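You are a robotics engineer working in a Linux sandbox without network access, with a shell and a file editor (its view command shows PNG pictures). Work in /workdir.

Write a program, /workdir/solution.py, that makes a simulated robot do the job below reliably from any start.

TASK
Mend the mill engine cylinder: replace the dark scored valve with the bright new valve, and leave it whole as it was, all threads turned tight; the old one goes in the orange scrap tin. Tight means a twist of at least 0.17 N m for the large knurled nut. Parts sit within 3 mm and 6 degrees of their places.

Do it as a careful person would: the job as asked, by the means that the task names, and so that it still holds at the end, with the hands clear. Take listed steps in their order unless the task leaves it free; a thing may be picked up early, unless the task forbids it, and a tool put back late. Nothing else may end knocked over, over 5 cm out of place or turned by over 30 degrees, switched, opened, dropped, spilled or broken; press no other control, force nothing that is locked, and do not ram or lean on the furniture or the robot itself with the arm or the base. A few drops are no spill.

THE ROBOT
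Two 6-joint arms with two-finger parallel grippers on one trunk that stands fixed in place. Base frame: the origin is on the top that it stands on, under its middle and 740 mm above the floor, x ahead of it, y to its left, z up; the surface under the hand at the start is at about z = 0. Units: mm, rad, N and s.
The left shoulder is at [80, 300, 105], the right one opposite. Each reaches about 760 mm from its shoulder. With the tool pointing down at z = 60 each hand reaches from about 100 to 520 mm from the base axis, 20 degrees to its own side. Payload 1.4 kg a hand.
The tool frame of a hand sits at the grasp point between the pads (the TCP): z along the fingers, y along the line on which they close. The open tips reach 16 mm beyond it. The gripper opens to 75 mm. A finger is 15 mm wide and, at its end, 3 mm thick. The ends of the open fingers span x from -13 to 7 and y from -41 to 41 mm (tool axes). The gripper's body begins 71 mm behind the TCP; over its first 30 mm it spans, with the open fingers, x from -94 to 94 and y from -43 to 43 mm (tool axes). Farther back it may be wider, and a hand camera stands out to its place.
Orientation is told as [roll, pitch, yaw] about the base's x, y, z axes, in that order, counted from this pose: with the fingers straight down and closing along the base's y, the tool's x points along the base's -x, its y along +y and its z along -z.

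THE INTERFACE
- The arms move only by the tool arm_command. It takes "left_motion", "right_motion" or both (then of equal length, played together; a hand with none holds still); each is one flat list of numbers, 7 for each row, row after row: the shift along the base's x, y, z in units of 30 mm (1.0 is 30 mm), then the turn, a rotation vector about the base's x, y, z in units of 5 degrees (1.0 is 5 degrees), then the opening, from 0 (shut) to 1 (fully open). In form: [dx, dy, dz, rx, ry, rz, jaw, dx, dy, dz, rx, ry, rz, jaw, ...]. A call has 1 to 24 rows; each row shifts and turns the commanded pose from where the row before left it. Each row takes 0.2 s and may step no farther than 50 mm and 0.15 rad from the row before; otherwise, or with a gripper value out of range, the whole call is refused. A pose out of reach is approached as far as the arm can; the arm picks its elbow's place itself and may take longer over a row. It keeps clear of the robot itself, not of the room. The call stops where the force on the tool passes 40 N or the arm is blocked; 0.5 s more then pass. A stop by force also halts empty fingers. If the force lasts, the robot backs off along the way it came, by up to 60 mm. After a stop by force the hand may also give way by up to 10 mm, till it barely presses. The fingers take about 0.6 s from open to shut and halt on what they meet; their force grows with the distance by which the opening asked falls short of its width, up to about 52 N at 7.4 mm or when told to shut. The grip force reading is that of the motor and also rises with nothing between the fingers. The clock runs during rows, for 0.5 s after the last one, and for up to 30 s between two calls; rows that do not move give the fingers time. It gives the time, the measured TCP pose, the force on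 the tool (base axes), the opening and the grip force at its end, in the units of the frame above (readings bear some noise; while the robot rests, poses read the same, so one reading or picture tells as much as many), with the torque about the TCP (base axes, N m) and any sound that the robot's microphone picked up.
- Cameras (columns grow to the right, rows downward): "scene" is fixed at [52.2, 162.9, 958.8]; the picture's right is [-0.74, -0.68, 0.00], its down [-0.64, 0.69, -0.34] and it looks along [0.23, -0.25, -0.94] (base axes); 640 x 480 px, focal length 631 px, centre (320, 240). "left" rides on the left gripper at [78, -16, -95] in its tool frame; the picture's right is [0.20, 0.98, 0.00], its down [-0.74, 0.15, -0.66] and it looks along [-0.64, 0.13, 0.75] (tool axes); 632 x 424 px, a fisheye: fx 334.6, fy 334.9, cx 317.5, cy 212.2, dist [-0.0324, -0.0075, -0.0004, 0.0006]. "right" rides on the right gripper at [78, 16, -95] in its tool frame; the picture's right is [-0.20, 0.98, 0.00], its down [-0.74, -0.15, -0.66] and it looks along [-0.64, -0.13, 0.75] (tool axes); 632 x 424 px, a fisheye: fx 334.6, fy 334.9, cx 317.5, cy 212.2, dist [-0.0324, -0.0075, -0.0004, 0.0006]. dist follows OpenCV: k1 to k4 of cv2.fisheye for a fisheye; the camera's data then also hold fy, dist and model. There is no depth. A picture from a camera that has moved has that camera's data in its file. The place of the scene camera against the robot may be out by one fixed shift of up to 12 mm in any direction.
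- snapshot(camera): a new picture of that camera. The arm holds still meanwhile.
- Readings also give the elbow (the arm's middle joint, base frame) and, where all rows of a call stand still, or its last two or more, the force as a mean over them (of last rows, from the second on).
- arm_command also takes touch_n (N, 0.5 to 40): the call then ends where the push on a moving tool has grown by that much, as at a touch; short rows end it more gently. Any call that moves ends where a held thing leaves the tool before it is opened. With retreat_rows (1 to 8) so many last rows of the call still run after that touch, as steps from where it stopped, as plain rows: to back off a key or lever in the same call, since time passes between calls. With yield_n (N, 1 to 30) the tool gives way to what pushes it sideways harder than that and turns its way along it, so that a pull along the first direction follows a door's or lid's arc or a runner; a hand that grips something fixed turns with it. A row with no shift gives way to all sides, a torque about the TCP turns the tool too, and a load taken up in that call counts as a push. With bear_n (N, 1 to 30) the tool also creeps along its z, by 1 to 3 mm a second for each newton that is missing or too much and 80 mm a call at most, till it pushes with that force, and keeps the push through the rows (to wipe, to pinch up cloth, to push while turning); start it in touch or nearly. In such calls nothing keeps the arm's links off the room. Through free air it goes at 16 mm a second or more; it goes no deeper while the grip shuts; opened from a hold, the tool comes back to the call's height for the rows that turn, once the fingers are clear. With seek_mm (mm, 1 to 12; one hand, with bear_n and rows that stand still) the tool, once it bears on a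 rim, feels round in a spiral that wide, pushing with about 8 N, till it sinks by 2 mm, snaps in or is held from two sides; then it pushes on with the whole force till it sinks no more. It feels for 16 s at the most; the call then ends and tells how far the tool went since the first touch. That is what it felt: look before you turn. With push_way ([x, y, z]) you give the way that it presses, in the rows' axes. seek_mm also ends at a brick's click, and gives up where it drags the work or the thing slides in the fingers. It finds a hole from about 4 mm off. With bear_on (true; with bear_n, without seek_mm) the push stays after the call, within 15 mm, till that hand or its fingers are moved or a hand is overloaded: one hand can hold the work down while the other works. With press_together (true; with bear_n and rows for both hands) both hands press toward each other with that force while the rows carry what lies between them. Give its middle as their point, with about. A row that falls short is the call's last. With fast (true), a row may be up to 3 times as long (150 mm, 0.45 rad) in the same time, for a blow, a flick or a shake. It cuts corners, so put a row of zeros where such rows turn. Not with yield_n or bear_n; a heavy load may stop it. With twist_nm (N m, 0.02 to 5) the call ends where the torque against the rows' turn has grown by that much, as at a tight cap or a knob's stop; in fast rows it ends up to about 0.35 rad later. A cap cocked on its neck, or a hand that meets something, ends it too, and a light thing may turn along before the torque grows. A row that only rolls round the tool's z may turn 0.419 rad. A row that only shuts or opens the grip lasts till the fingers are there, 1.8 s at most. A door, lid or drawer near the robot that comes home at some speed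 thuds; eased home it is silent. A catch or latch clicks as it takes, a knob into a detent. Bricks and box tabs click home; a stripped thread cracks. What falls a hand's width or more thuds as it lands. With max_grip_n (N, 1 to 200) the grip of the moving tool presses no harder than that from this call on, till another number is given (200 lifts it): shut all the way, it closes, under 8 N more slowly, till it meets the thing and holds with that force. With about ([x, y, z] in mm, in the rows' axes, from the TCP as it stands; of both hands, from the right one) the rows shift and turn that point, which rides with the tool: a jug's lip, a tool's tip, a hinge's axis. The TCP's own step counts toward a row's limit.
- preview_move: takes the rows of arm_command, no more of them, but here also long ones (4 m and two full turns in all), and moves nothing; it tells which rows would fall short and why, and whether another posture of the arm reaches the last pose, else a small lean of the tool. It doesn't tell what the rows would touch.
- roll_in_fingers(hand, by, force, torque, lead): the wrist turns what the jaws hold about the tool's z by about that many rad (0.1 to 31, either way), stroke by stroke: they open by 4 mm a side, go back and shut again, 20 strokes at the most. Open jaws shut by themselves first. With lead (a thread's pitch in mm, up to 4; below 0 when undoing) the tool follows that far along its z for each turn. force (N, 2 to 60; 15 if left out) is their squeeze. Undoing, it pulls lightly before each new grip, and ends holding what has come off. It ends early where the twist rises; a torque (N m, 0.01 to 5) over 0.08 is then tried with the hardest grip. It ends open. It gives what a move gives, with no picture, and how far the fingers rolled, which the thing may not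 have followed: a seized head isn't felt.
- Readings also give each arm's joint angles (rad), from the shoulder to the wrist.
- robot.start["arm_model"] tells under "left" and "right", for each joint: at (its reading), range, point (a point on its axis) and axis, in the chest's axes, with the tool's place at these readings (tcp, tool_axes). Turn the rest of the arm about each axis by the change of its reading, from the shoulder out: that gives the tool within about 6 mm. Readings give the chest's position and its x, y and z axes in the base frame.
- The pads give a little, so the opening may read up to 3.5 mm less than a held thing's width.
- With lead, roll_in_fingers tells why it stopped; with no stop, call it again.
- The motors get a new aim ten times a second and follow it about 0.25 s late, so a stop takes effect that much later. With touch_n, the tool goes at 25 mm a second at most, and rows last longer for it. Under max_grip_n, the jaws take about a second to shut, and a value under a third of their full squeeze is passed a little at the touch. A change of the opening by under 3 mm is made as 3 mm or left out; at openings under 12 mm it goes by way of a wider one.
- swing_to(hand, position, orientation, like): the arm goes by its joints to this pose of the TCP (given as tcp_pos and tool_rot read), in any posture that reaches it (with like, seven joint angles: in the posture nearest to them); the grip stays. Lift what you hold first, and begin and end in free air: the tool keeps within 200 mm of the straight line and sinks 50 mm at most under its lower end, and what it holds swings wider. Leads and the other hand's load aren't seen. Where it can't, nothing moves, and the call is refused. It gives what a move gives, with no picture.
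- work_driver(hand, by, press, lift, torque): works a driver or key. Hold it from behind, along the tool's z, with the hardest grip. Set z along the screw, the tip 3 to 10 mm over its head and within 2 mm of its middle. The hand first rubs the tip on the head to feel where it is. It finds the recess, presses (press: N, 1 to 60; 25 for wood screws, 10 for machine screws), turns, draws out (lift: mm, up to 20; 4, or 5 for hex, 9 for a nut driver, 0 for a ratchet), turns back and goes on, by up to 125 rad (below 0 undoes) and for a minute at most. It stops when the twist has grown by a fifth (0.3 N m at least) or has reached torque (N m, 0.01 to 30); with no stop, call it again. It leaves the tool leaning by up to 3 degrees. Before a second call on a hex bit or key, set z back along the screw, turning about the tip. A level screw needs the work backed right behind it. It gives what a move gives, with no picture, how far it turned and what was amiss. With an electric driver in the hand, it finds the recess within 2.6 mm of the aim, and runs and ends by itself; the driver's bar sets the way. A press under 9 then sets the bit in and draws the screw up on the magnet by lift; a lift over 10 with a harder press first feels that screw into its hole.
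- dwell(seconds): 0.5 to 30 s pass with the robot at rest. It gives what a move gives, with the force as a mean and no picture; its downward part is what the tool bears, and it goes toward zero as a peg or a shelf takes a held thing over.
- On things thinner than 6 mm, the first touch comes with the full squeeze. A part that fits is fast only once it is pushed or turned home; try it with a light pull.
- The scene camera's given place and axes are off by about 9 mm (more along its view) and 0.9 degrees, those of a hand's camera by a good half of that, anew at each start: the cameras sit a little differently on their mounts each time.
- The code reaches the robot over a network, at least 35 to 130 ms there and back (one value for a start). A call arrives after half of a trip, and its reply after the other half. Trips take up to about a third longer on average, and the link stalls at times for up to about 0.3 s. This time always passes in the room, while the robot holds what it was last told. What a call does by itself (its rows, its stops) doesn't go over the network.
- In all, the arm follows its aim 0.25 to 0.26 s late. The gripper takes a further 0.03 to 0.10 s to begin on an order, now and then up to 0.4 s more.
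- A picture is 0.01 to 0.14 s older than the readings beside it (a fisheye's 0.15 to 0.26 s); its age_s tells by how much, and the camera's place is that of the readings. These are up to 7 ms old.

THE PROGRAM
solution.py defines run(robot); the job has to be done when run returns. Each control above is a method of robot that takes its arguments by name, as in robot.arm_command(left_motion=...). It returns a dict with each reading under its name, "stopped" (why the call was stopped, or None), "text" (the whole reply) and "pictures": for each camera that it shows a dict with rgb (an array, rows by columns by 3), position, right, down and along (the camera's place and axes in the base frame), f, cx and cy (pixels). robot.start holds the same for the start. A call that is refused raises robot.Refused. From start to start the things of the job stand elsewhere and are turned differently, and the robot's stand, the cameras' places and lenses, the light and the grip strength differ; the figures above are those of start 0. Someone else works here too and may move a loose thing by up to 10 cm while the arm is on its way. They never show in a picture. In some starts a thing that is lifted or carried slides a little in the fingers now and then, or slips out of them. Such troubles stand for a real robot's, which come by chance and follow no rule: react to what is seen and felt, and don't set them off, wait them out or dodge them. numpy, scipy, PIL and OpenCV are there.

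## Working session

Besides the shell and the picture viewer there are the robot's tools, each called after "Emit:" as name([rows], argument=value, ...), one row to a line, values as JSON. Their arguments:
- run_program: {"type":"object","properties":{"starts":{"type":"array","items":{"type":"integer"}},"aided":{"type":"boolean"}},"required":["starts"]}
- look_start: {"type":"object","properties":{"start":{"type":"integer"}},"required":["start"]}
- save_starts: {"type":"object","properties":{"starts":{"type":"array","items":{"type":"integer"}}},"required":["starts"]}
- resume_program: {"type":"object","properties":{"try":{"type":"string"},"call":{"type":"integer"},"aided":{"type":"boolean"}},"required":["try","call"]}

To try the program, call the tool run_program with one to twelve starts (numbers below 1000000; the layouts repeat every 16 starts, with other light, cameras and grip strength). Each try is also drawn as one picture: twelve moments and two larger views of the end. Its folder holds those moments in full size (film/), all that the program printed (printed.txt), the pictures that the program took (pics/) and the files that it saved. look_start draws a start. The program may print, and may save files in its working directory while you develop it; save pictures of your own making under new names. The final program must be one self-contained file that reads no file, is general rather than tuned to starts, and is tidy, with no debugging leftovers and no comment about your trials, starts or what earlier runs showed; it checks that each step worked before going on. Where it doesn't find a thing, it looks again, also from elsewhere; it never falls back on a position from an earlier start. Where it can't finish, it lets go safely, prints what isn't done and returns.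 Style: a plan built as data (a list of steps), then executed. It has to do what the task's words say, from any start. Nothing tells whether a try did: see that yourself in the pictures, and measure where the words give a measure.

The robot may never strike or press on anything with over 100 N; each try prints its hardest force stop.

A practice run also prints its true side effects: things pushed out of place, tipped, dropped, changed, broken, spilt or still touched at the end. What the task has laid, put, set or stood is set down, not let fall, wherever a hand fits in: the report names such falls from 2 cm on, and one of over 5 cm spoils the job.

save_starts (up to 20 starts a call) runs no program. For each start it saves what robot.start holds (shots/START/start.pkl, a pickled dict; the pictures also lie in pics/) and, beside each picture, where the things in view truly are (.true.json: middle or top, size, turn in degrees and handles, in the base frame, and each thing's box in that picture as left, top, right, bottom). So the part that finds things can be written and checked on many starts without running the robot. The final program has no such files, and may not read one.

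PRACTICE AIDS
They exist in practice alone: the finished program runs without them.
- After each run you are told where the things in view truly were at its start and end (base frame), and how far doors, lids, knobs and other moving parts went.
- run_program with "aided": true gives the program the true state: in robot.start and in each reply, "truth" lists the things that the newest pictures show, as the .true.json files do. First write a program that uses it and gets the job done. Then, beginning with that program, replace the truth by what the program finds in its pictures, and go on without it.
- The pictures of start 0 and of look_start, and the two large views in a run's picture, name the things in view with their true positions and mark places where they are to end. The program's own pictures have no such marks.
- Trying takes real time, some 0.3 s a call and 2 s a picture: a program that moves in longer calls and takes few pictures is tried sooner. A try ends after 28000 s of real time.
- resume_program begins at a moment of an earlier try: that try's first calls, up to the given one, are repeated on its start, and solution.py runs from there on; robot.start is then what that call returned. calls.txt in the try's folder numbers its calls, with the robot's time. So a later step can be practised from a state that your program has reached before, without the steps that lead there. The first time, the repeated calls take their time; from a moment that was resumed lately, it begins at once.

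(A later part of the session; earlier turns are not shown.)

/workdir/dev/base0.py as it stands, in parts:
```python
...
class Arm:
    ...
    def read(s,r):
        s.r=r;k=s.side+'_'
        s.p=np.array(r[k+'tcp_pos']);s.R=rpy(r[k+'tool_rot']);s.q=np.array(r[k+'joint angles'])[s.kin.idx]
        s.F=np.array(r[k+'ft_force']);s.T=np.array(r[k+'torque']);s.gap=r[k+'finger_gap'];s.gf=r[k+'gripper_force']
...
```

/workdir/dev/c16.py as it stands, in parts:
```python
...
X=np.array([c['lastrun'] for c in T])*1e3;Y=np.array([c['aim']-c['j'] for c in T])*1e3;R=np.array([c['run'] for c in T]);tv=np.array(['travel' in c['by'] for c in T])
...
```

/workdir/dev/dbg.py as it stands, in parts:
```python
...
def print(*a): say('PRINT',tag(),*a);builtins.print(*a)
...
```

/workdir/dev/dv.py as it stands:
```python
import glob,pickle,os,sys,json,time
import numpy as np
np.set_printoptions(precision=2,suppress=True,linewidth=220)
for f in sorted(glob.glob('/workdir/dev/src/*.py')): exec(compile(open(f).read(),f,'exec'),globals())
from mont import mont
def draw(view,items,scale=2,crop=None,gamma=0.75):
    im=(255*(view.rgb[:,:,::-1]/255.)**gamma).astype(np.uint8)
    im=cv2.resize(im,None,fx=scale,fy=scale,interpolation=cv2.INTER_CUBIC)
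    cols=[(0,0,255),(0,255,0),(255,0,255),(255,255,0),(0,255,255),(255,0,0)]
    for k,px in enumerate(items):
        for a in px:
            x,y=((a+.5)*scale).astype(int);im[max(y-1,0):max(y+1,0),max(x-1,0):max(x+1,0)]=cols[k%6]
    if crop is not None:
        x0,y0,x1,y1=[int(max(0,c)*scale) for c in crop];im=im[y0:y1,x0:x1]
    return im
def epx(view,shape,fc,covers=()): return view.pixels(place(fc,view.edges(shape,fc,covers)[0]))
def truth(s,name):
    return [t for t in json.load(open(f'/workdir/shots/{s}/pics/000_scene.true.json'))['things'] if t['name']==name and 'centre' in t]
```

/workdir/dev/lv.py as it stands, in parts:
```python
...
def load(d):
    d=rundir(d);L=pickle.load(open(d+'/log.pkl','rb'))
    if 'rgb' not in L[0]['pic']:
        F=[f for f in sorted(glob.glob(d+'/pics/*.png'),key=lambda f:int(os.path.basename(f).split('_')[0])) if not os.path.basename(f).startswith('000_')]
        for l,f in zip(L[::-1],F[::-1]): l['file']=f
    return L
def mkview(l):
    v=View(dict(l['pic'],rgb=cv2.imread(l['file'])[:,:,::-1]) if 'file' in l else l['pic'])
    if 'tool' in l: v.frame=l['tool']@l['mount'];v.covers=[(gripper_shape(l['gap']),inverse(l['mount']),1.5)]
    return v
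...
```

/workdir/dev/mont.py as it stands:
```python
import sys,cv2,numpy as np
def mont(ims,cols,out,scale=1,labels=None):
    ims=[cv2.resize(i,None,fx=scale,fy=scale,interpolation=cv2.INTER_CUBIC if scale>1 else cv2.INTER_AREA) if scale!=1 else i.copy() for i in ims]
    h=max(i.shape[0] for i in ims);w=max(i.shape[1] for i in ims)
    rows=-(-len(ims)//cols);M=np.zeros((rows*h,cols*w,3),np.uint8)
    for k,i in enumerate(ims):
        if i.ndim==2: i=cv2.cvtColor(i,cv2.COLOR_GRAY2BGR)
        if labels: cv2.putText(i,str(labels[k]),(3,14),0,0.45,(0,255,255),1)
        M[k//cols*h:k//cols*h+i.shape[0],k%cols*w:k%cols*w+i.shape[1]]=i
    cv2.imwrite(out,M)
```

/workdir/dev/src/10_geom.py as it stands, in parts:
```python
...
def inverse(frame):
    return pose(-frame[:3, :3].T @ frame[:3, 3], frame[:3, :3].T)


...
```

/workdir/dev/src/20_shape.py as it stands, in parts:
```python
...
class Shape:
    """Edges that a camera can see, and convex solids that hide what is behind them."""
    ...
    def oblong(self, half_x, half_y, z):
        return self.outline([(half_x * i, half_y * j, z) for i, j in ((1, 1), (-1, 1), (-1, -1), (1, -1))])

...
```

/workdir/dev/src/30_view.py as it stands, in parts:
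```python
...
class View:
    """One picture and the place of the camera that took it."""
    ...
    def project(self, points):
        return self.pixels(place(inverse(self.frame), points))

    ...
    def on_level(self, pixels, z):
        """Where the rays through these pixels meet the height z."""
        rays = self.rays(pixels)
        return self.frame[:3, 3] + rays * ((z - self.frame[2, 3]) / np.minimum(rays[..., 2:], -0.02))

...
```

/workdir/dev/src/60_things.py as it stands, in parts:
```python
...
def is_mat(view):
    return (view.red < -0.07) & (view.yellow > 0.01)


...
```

View /tmp/a.png

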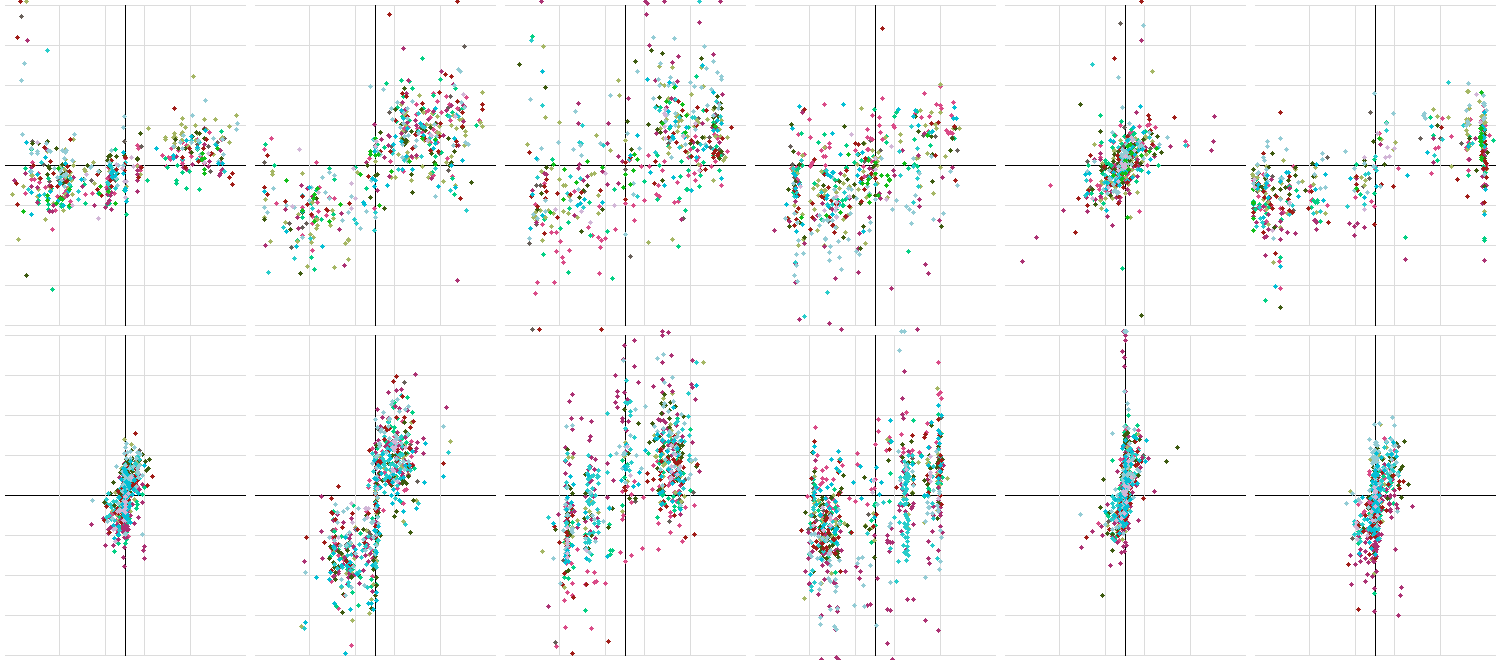

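```bash
cd /workdir/dev; cat > c17.py <<'E'
exec(open('c16.py').read().split('im=np.full')[0])
F=np.array([4,10,9,8,5,7.]);big=np.abs(X)>25
res=Y-F*np.sign(X);res[~big]=np.nan;res[np.abs(res)>45]=np.nan
S=np.array([c['sag'] for c in T])*1e3
print('std',np.nanstd(res,0),'mean',np.nanmean(res,0));print('std minus sag',np.nanstd(res-S,0))
for gain in(0.05,0.1,0.2,0.4):
    e=[];s=np.zeros(6);r0=None
    for r,x in zip(R,res):
        if r!=r0: s=np.zeros(6);r0=r
        e.append(x-s);s=np.where(np.isnan(x),s,s+gain*(x-s))
    print(gain,np.nanstd(e,0))
held=np.array([str(c['held']) for c in T])
for h in set(held): print(h,(held==h).sum(),np.nanmean(res[held==h],0))
J=np.array([c['j'] for c in T])
for k in range(6):
    m=~np.isnan(res[:,k])
    print(k,'fric per run',[round(float(np.nanmean((res[:,k]+F[k]*np.sign(X[:,k]))[(R==r)&m]*np.sign(X[(R==r)&m,k]))),0) for r in sorted(set(R)) if ((R==r)&m).sum()>5],'mean per run',[round(float(np.nanmean(res[(R==r)&m,k]))) for r in sorted(set(R)) if ((R==r)&m).sum()>5])
E
python c17.py 2>&1 | grep -v Warn
```

```text
  for h in set(held): print(h,(held==h).sum(),np.nanmean(res[held==h],0))
std [ 6.5   7.52 10.23 10.2   6.69  7.55] mean [ 0.59 -2.1   1.03 -2.16  1.08 -1.56]
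std minus sag [ 5.85 10.19  8.08  8.74 16.46  5.26]
0.05 [6.12 7.15 7.85 7.63 6.63 6.36]
0.1 [6.03 7.1  7.55 7.25 6.64 6.06]
0.2 [5.96 7.14 7.43 7.07 6.7  5.8 ]
0.4 [6.01 7.42 7.64 7.15 6.93 5.63]
new valve 164 [ 0.1  -3.74  6.12 -6.46 -3.09 -6.83]
plate 58 [ 2.94 -8.15 -2.22  4.13  9.24  1.29]
chest 73 [  3.21 -12.93  -8.38  10.72  10.95   1.75]
old valve 20 [-0.97  1.08 -4.12 -2.37   nan -1.32]
front nut 59 [ 2.21 -0.95 -0.09 -1.84   nan -2.15]
rear nut 65 [ 0.1  -0.98  1.13 -3.33   nan -0.09]
None 703 [ 0.42 -0.53  1.41 -2.87  0.78 -1.68]
0 fric per run [-0.0, 4.0, 4.0, 6.0, 3.0, 4.0, 2.0, 2.0, 1.0, 5.0, 5.0, 4.0] mean per run [4, -1, -4, 2, -1, 2, 1, 1, 5, -1, -3, -1]
1 fric per run [11.0, 10.0, 12.0, 11.0, 12.0, 10.0, 12.0, 11.0, 10.0, 10.0, 7.0, 8.0] mean per run [0, -2, 1, -4, -1, -5, -6, 1, 0, -7, -2, 3]
2 fric per run [9.0, 8.0, 6.0, 8.0, 9.0, 10.0, 5.0, 7.0, 12.0, 8.0, 9.0, 10.0] mean per run [-6, -10, -5, 2, 9, 4, 6, -3, 6, 0, 4, -2]
3 fric per run [6.0, 5.0, 5.0, 7.0, 8.0, 6.0, 2.0, 8.0, 10.0, 5.0, 7.0, 7.0] mean per run [3, 8, 1, -1, -10, 0, -8, 0, -9, 5, -2, -1]
4 fric per run [5.0, 1.0, 8.0, 8.0, 3.0, 0.0, 9.0, 4.0] mean per run [1, 3, 3, -2, 4, 5, 0, 3]
5 fric per run [7.0, 8.0, 6.0, 8.0, 5.0, 6.0, 10.0, 5.0, 6.0, 6.0, 8.0, 11.0] mean per run [1, -2, -5, 2, -10, 0, -2, -3, 5, -2, -1, 1]
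```

```bash
cd /workdir/dev; grep -B6 -A3 "PRINT.*stopped" ../runs/013_start53/log.txt | cut -c1-330; echo; grep -B5 -A5 "PRINT.*no free" ../runs/013_start59/log.txt | cut -c1-200
```

```text
      look #343 t=415 r 0.74 at [ 60.7 -36.7 163.2] moved [-0.2  1.5  0.1]
   !#344 None ['head pan, tilt: [-0.223, 1.03]']
   !#345 None ["right hand out of reach, approached as far as the arm can: row 19 (row 19: the arm would meet the robot's body; short by 7.0 mm and 0.017 rad)", 'head pan, tilt: [-0.223, 1.03]']
  grasp #345 t=421 RAISED the right hand was stopped on its way
  relay #345 t=421 RAISED the right hand was stopped on its way
  insert #345 t=421 RAISED the right hand was stopped on its way
PRINT #345 t=421 put_back: the right hand was stopped on its way
   !#346 None ['head pan, tilt: [-0.223, 1.03]']
    let_go #346 t=422 r p[ 196.9 -102.1   80.8] z[-12.2  34.5] yaw-70 F[ 1.  1. -0.] Tz-0.02 gap59.8/0
   !#347 None ['head pan, tilt: [-0.223, 1.03]']

    work_out_pose #309 t=368 1 [149.5 -60.4  24.3]/-46.4/109.0 0.57
  inspect #309 t=368 new valve [157.5 -60.   20.5] left [154.3 -59.3  26.9]/124.2/107.3 TRUE new[155,-60,21]/-9/0
  grasp #310 t=372 RAISED the left hand has no free way
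  relay #310 t=372 RAISED the left hand has no free way
  insert #310 t=372 RAISED the left hand has no free way
PRINT #310 t=372 put_back: the left hand has no free way
    let_go #311 t=374 l p[156.7 -57.8  83.4] z[-0.3  0.4] yaw106 F[ 0.  0. -1.] Tz-0.01 gap58.1/0
  grasp #312 t=376 RAISED the left hand has no free way
  relay #312 t=376 RAISED the left hand has no free way
  insert #312 t=376 RAISED the left hand has no free way
PRINT #312 t=376 put_back: the left hand has no free way
    let_go #313 t=378 l p[156.5 -57.9  83.5] z[-0.5  0.5] yaw106 F[-0. -1.  1.] Tz0.00 gap58.1/0
    calibrate_mount #321 t=392 0.68 [10.  -0.2 -8.8  0.4  0.2  0.1]
      look #323 t=396 r 0.65 at [ 68.3 -19.7 164.2] moved [2.9 7.8 0.4]
      look #325 t=398 r 0.64 at [ 65.4 -26.4 163.7] moved [-0.1 -2.  -0.7]
      look #327 t=402 r 0.70 at [ 65.8 -25.1 165.2] moved [-0.6  1.5  0.3]
```

```bash
cd /workdir/dev; python - <<'E'
from dv import *
ims=[cv2.imread(f'/workdir/shots/{s}/pics/000_{c}.png') for s in (0,15) for c in ('scene','right')]
ims=[cv2.copyMakeBorder(i,0,480-i.shape[0],0,640-i.shape[1],0) for i in ims]
mont(ims,2,'/tmp/a.png',1)
E
```

```text
(no output)
```

View /tmp/a.png

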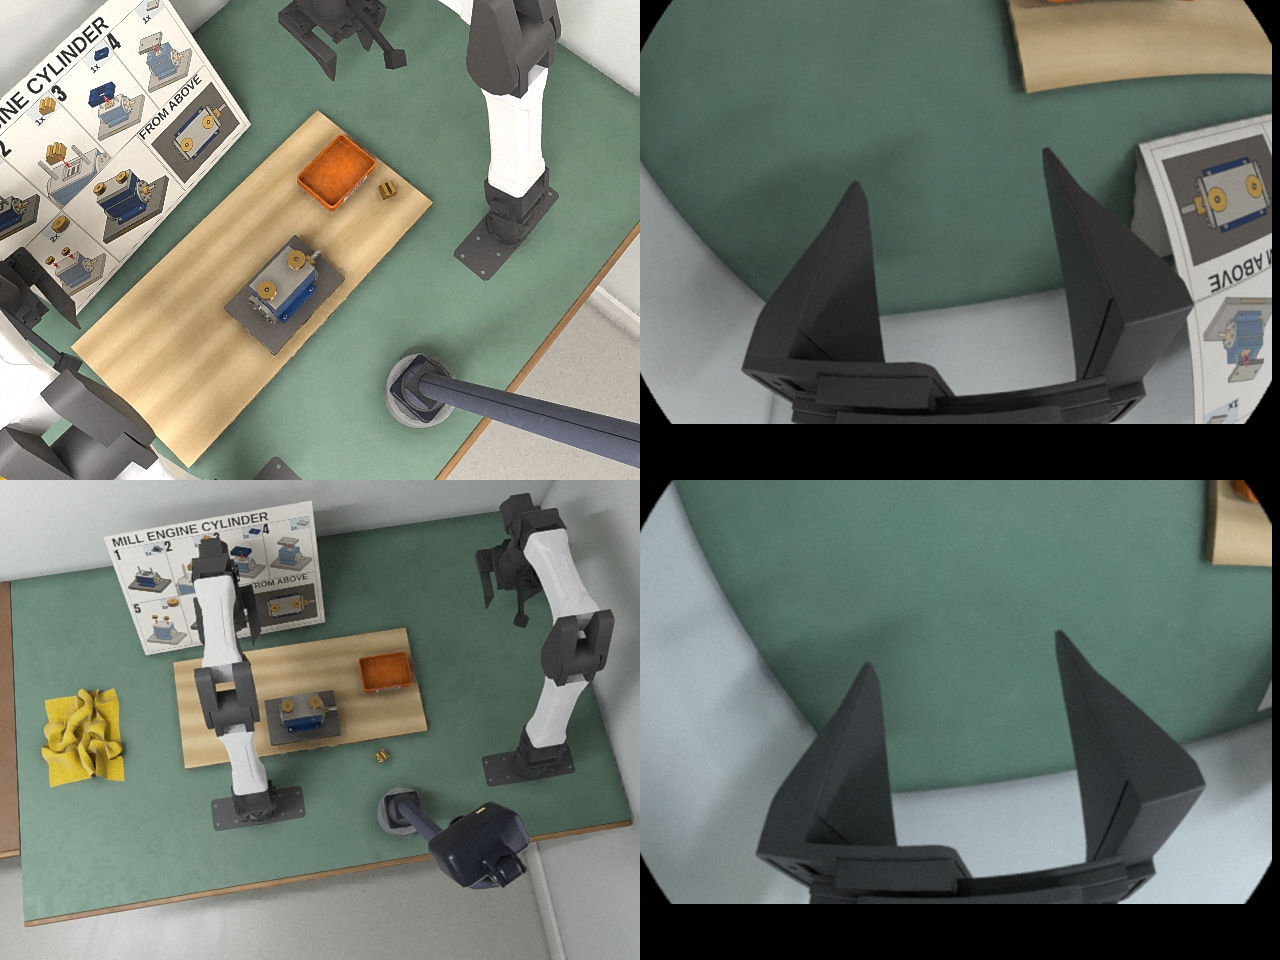

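```bash
cd /workdir/dev; python - <<'E'
from dv import *
for s in range(16):
    S=pickle.load(open(f'/workdir/shots/{s}/start.pkl','rb'));out=[]
    for c in('scene','right'):
        v=View(S['pictures'][c]);m=cv2.erode(is_mat(v).astype(np.uint8),np.ones((5,5)))
        n,lab,st,_=cv2.connectedComponentsWithStats(m);m=np.isin(lab,[i for i in range(1,n) if st[i,4]>3000])
        p=v.on_level(np.argwhere(m)[:,::-1],0);p=p[(p[:,0]>100)&(p[:,0]<500)];out.append(round(np.percentile(p[:,1],0.1)))
    print(s,out,truth(s,'blue mill cylinder')[0]['centre'][:2],[t['centre'] for t in truth(s,'yellow duster')],[ (t['centre'],t['yaw']) for t in truth(s,'valve leaflet')])
E
```

```text
0 [-661, -646] [240.0, 25.0] [[279.0, 506.0, 13.0]] [([565.0, 66.0, 133.0], -85.0)]
1 [-531, -536] [240.0, 125.0] [[279.0, 606.0, 13.0]] [([556.0, 118.0, 133.0], -88.0)]
2 [-580, -575] [290.0, 75.0] [[329.0, 556.0, 13.0]] [([609.0, 77.0, 133.0], -90.0)]
3 [-361, -600] [290.0, 75.0] [[329.0, 556.0, 13.0]] [([619.0, 103.0, 133.0], -89.0)]
4 [-434, -579] [290.0, 75.0] [[329.0, 556.0, 13.0]] [([621.0, 149.0, 133.0], -91.0)]
5 [-620, -576] [290.0, 75.0] [[329.0, 556.0, 13.0]] [([613.0, 42.0, 133.0], -94.0)]
6 [-347, -603] [290.0, 75.0] [[329.0, 556.0, 13.0]] [([612.0, 23.0, 133.0], -88.0)]
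7 [-593, -574] [290.0, 75.0] [[329.0, 556.0, 13.0]] [([615.0, 51.0, 133.0], -86.0)]
8 [-564, -573] [290.0, 75.0] [[329.0, 556.0, 13.0]] [([624.0, 67.0, 133.0], -92.0)]
9 [-550, -580] [290.0, 75.0] [[329.0, 556.0, 13.0]] [([617.0, 80.0, 133.0], -91.0)]
10 [-574, -543] [290.0, 125.0] [[329.0, 606.0, 13.0]] [([611.0, 170.0, 133.0], -95.0)]
11 [-445, -670] [190.0, 25.0] [[229.0, 506.0, 13.0]] [([512.0, 64.0, 133.0], -87.0)]
12 [-299, -578] [290.0, 75.0] [[329.0, 556.0, 13.0]] [([618.0, 111.0, 133.0], -89.0)]
13 [-377, -573] [290.0, 75.0] [[329.0, 556.0, 13.0]] [([621.0, 96.0, 133.0], -91.0)]
14 [-209, -559] [290.0, 125.0] [[329.0, 606.0, 13.0]] [([610.0, 139.0, 133.0], -88.0)]
15 [-481, -494] [240.0, 175.0] [[279.0, 656.0, 13.0]] [([554.0, 300.0, 133.0], -88.0)]
```

```bash
cd /workdir/dev; python - <<'E'
import glob,re
T=[];F=[]
for f in sorted(glob.glob('/workdir/runs/01[23]_start*/log.txt')):
    z0=None
    for l in open(f):
        m=re.search(r'p\[\s*(\S+)\s+(\S+)\s+(\S+?)\s*\]',l)
        if l.startswith('    close_on') and m: z0=float(m[3])
        if l.startswith('    stroke') and m: z1=float(m[3])
        if l.startswith('    rises_when') and m: (T if 'True' in l else F).append((round(z1-z0,1),round(float(m[3])-z0,1)))
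print('free',sorted(T,key=lambda t:t[1]));print('stuck',sorted(F,key=lambda t:t[1]))
E
```

```text
free [(0.2, 3.3), (-0.2, 3.6), (0.3, 3.8), (0.6, 3.8), (-0.3, 3.9), (-0.6, 4.0), (1.0, 4.2), (0.7, 4.2), (-0.2, 4.3), (0.1, 4.3), (0.6, 4.4), (-0.3, 4.5), (0.9, 4.6), (-0.2, 4.7), (0.7, 4.8), (0.5, 4.9), (1.0, 4.9), (-0.2, 5.0), (1.1, 5.1), (0.0, 5.1), (0.3, 5.1), (0.4, 5.3), (0.4, 5.3), (-0.6, 5.6), (1.1, 5.7), (1.1, 5.8), (0.7, 5.8), (0.4, 5.9), (0.3, 6.7)]
stuck [(-0.6, -0.7), (-0.5, -0.6), (-0.2, -0.5), (-0.2, -0.5), (-0.3, -0.4), (-0.3, -0.4), (-0.4, -0.4), (-0.5, -0.4), (-0.4, -0.4), (-0.1, -0.3), (-0.3, -0.3), (-0.3, -0.2), (-0.1, -0.2), (0.1, -0.2), (-0.2, -0.2), (-0.1, -0.2), (-0.2, -0.2), (0.0, -0.1), (-0.1, -0.1), (0.0, -0.1), (0.1, 0.0), (0.1, 0.0), (0.0, 0.1), (0.2, 0.2), (0.3, 0.2), (0.5, 0.3), (0.4, 0.3), (0.5, 0.5), (0.4, 0.5), (0.5, 0.6), (0.9, 0.7), (1.0, 1.1), (2.6, 4.8)]
```

```bash
cd /workdir/dev; grep -h "seating_error" ../runs/013_start*/log.txt | sed 's/.*t=[0-9]* //' | sort | awk '{printf "%s | ", $0; if(NR%2==0)print ""}' | sed 's/TRUE//g' | cut -c1-200
```

```text
0.05 [-0.  -0.1 91.4]/-0.1/0.3  chest[0,0,92]/0/0 | 0.06 [ 0.1 -0.1 91.2]/0.1/0.3  chest[-2,1,92]/0/0 | 
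0.07 [ -0.2  -0.1 106.5]/-0.1/0.3  plate[0,0,107]/0/0 | 0.10 [ -0.1  -0.3 106.7]/-0.2/0.2  plate[0,0,107]/0/0 | 
0.10 [ 0.1 -0.3 91. ]/-0.2/0.3  chest[0,0,92]/0/0 | 0.11 [  0.   -0.2 106.4]/-0.4/0.5  plate[-2,1,107]/0/0 | 
0.11 [ 0.3  0.  91.1]/-0.1/0.6  chest[0,0,92]/0/0 | 0.12 [ -0.   -0.2 106.7]/-0.6/0.4  plate[0,0,107]/0/0 | 
0.13 [ -0.3  -0.2 106.6]/-0.2/0.2  plate[-1,1,107]/0/0 | 0.14 [ 0.1 -0.2 91.1]/-0.5/0.7  chest[0,0,92]/0/0 | 
0.15 [-0.4  0.1 91.1]/0.1/0.2  chest[-2,1,92]/0/0 | 0.20 [  0.5  -0.3 106.8]/-0.2/0.3  plate[0,0,107]/0/0 | 
0.22 [ -0.5  -0.4 106.8]/-0.2/0.1  plate[0,0,107]/0/0 | 0.22 [-0.3 -0.6 91. ]/-0.2/0.5  chest[0,0,92]/0/0 | 
0.23 [  0.6  -0.4 107. ]/-0.2/0.1  plate[0,0,107]/0/0 | 0.33 [-0.7 -0.6 91.2]/-0.0/0.7  new[0,0,91]/-180/0 | 
0.34 [-1.  0. 91.]/-179.9/2.0  new[-3,1,91]/-180/0 | 0.39 [ 0.5 -0.1 91. ]/179.8/2.4  new[0,0,91]/-180/0 | 
0.43 [-0.9  0.  91.4]/0.1/1.8  new[-1,0,91]/0/0 | 0.46 [-0.1 -0.4 91.4]/-0.4/2.0  new[0,0,91]/179/0 | 
0.48 [-0.3 -0.5 91.5]/0.7/2.4  new[-1,0,91]/0/0 | 0.50 [-0.6 -0.3 91.5]/0.7/2.5  new[0,0,91]/0/0 | 
0.51 [-0.8 -0.3 91.5]/0.6/2.9  new[0,0,91]/-180/0 | 0.56 [-1.2 -1.2 92.6]/-0.1/1.6  chest[0,0,92]/0/0 | 
0.61 [ 0.  -0.6 91. ]/179.8/3.7  new[0,0,91]/179/0 | 0.61 [-0.9 -0.5 91.2]/0.4/3.7  new[-1,0,91]/-1/0 | 
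```

```bash
cd /workdir/dev; python - <<'E'
from lv import *
L=load('013_start56');ims=[]
rim=Shape(1.5).oblong(15,14,87).oblong(12.7,11.7,87)
for n in(253,292):
    l=min(L,key=lambda l:abs(l['n']-n));v=mkview(l);c=v.project(np.array([0,0,87.]));cr=(c[0]-90,c[1]-75,c[0]+90,c[1]+75)
    ims+=[draw(v,[],4,cr),draw(v,[epx(v,rim,inverse(v.frame))],4,cr)]
ims=[cv2.resize(i,(720,600)) for i in ims]
mont(ims,2,'/tmp/a.png',1)
E
```

```text
(no output)
```

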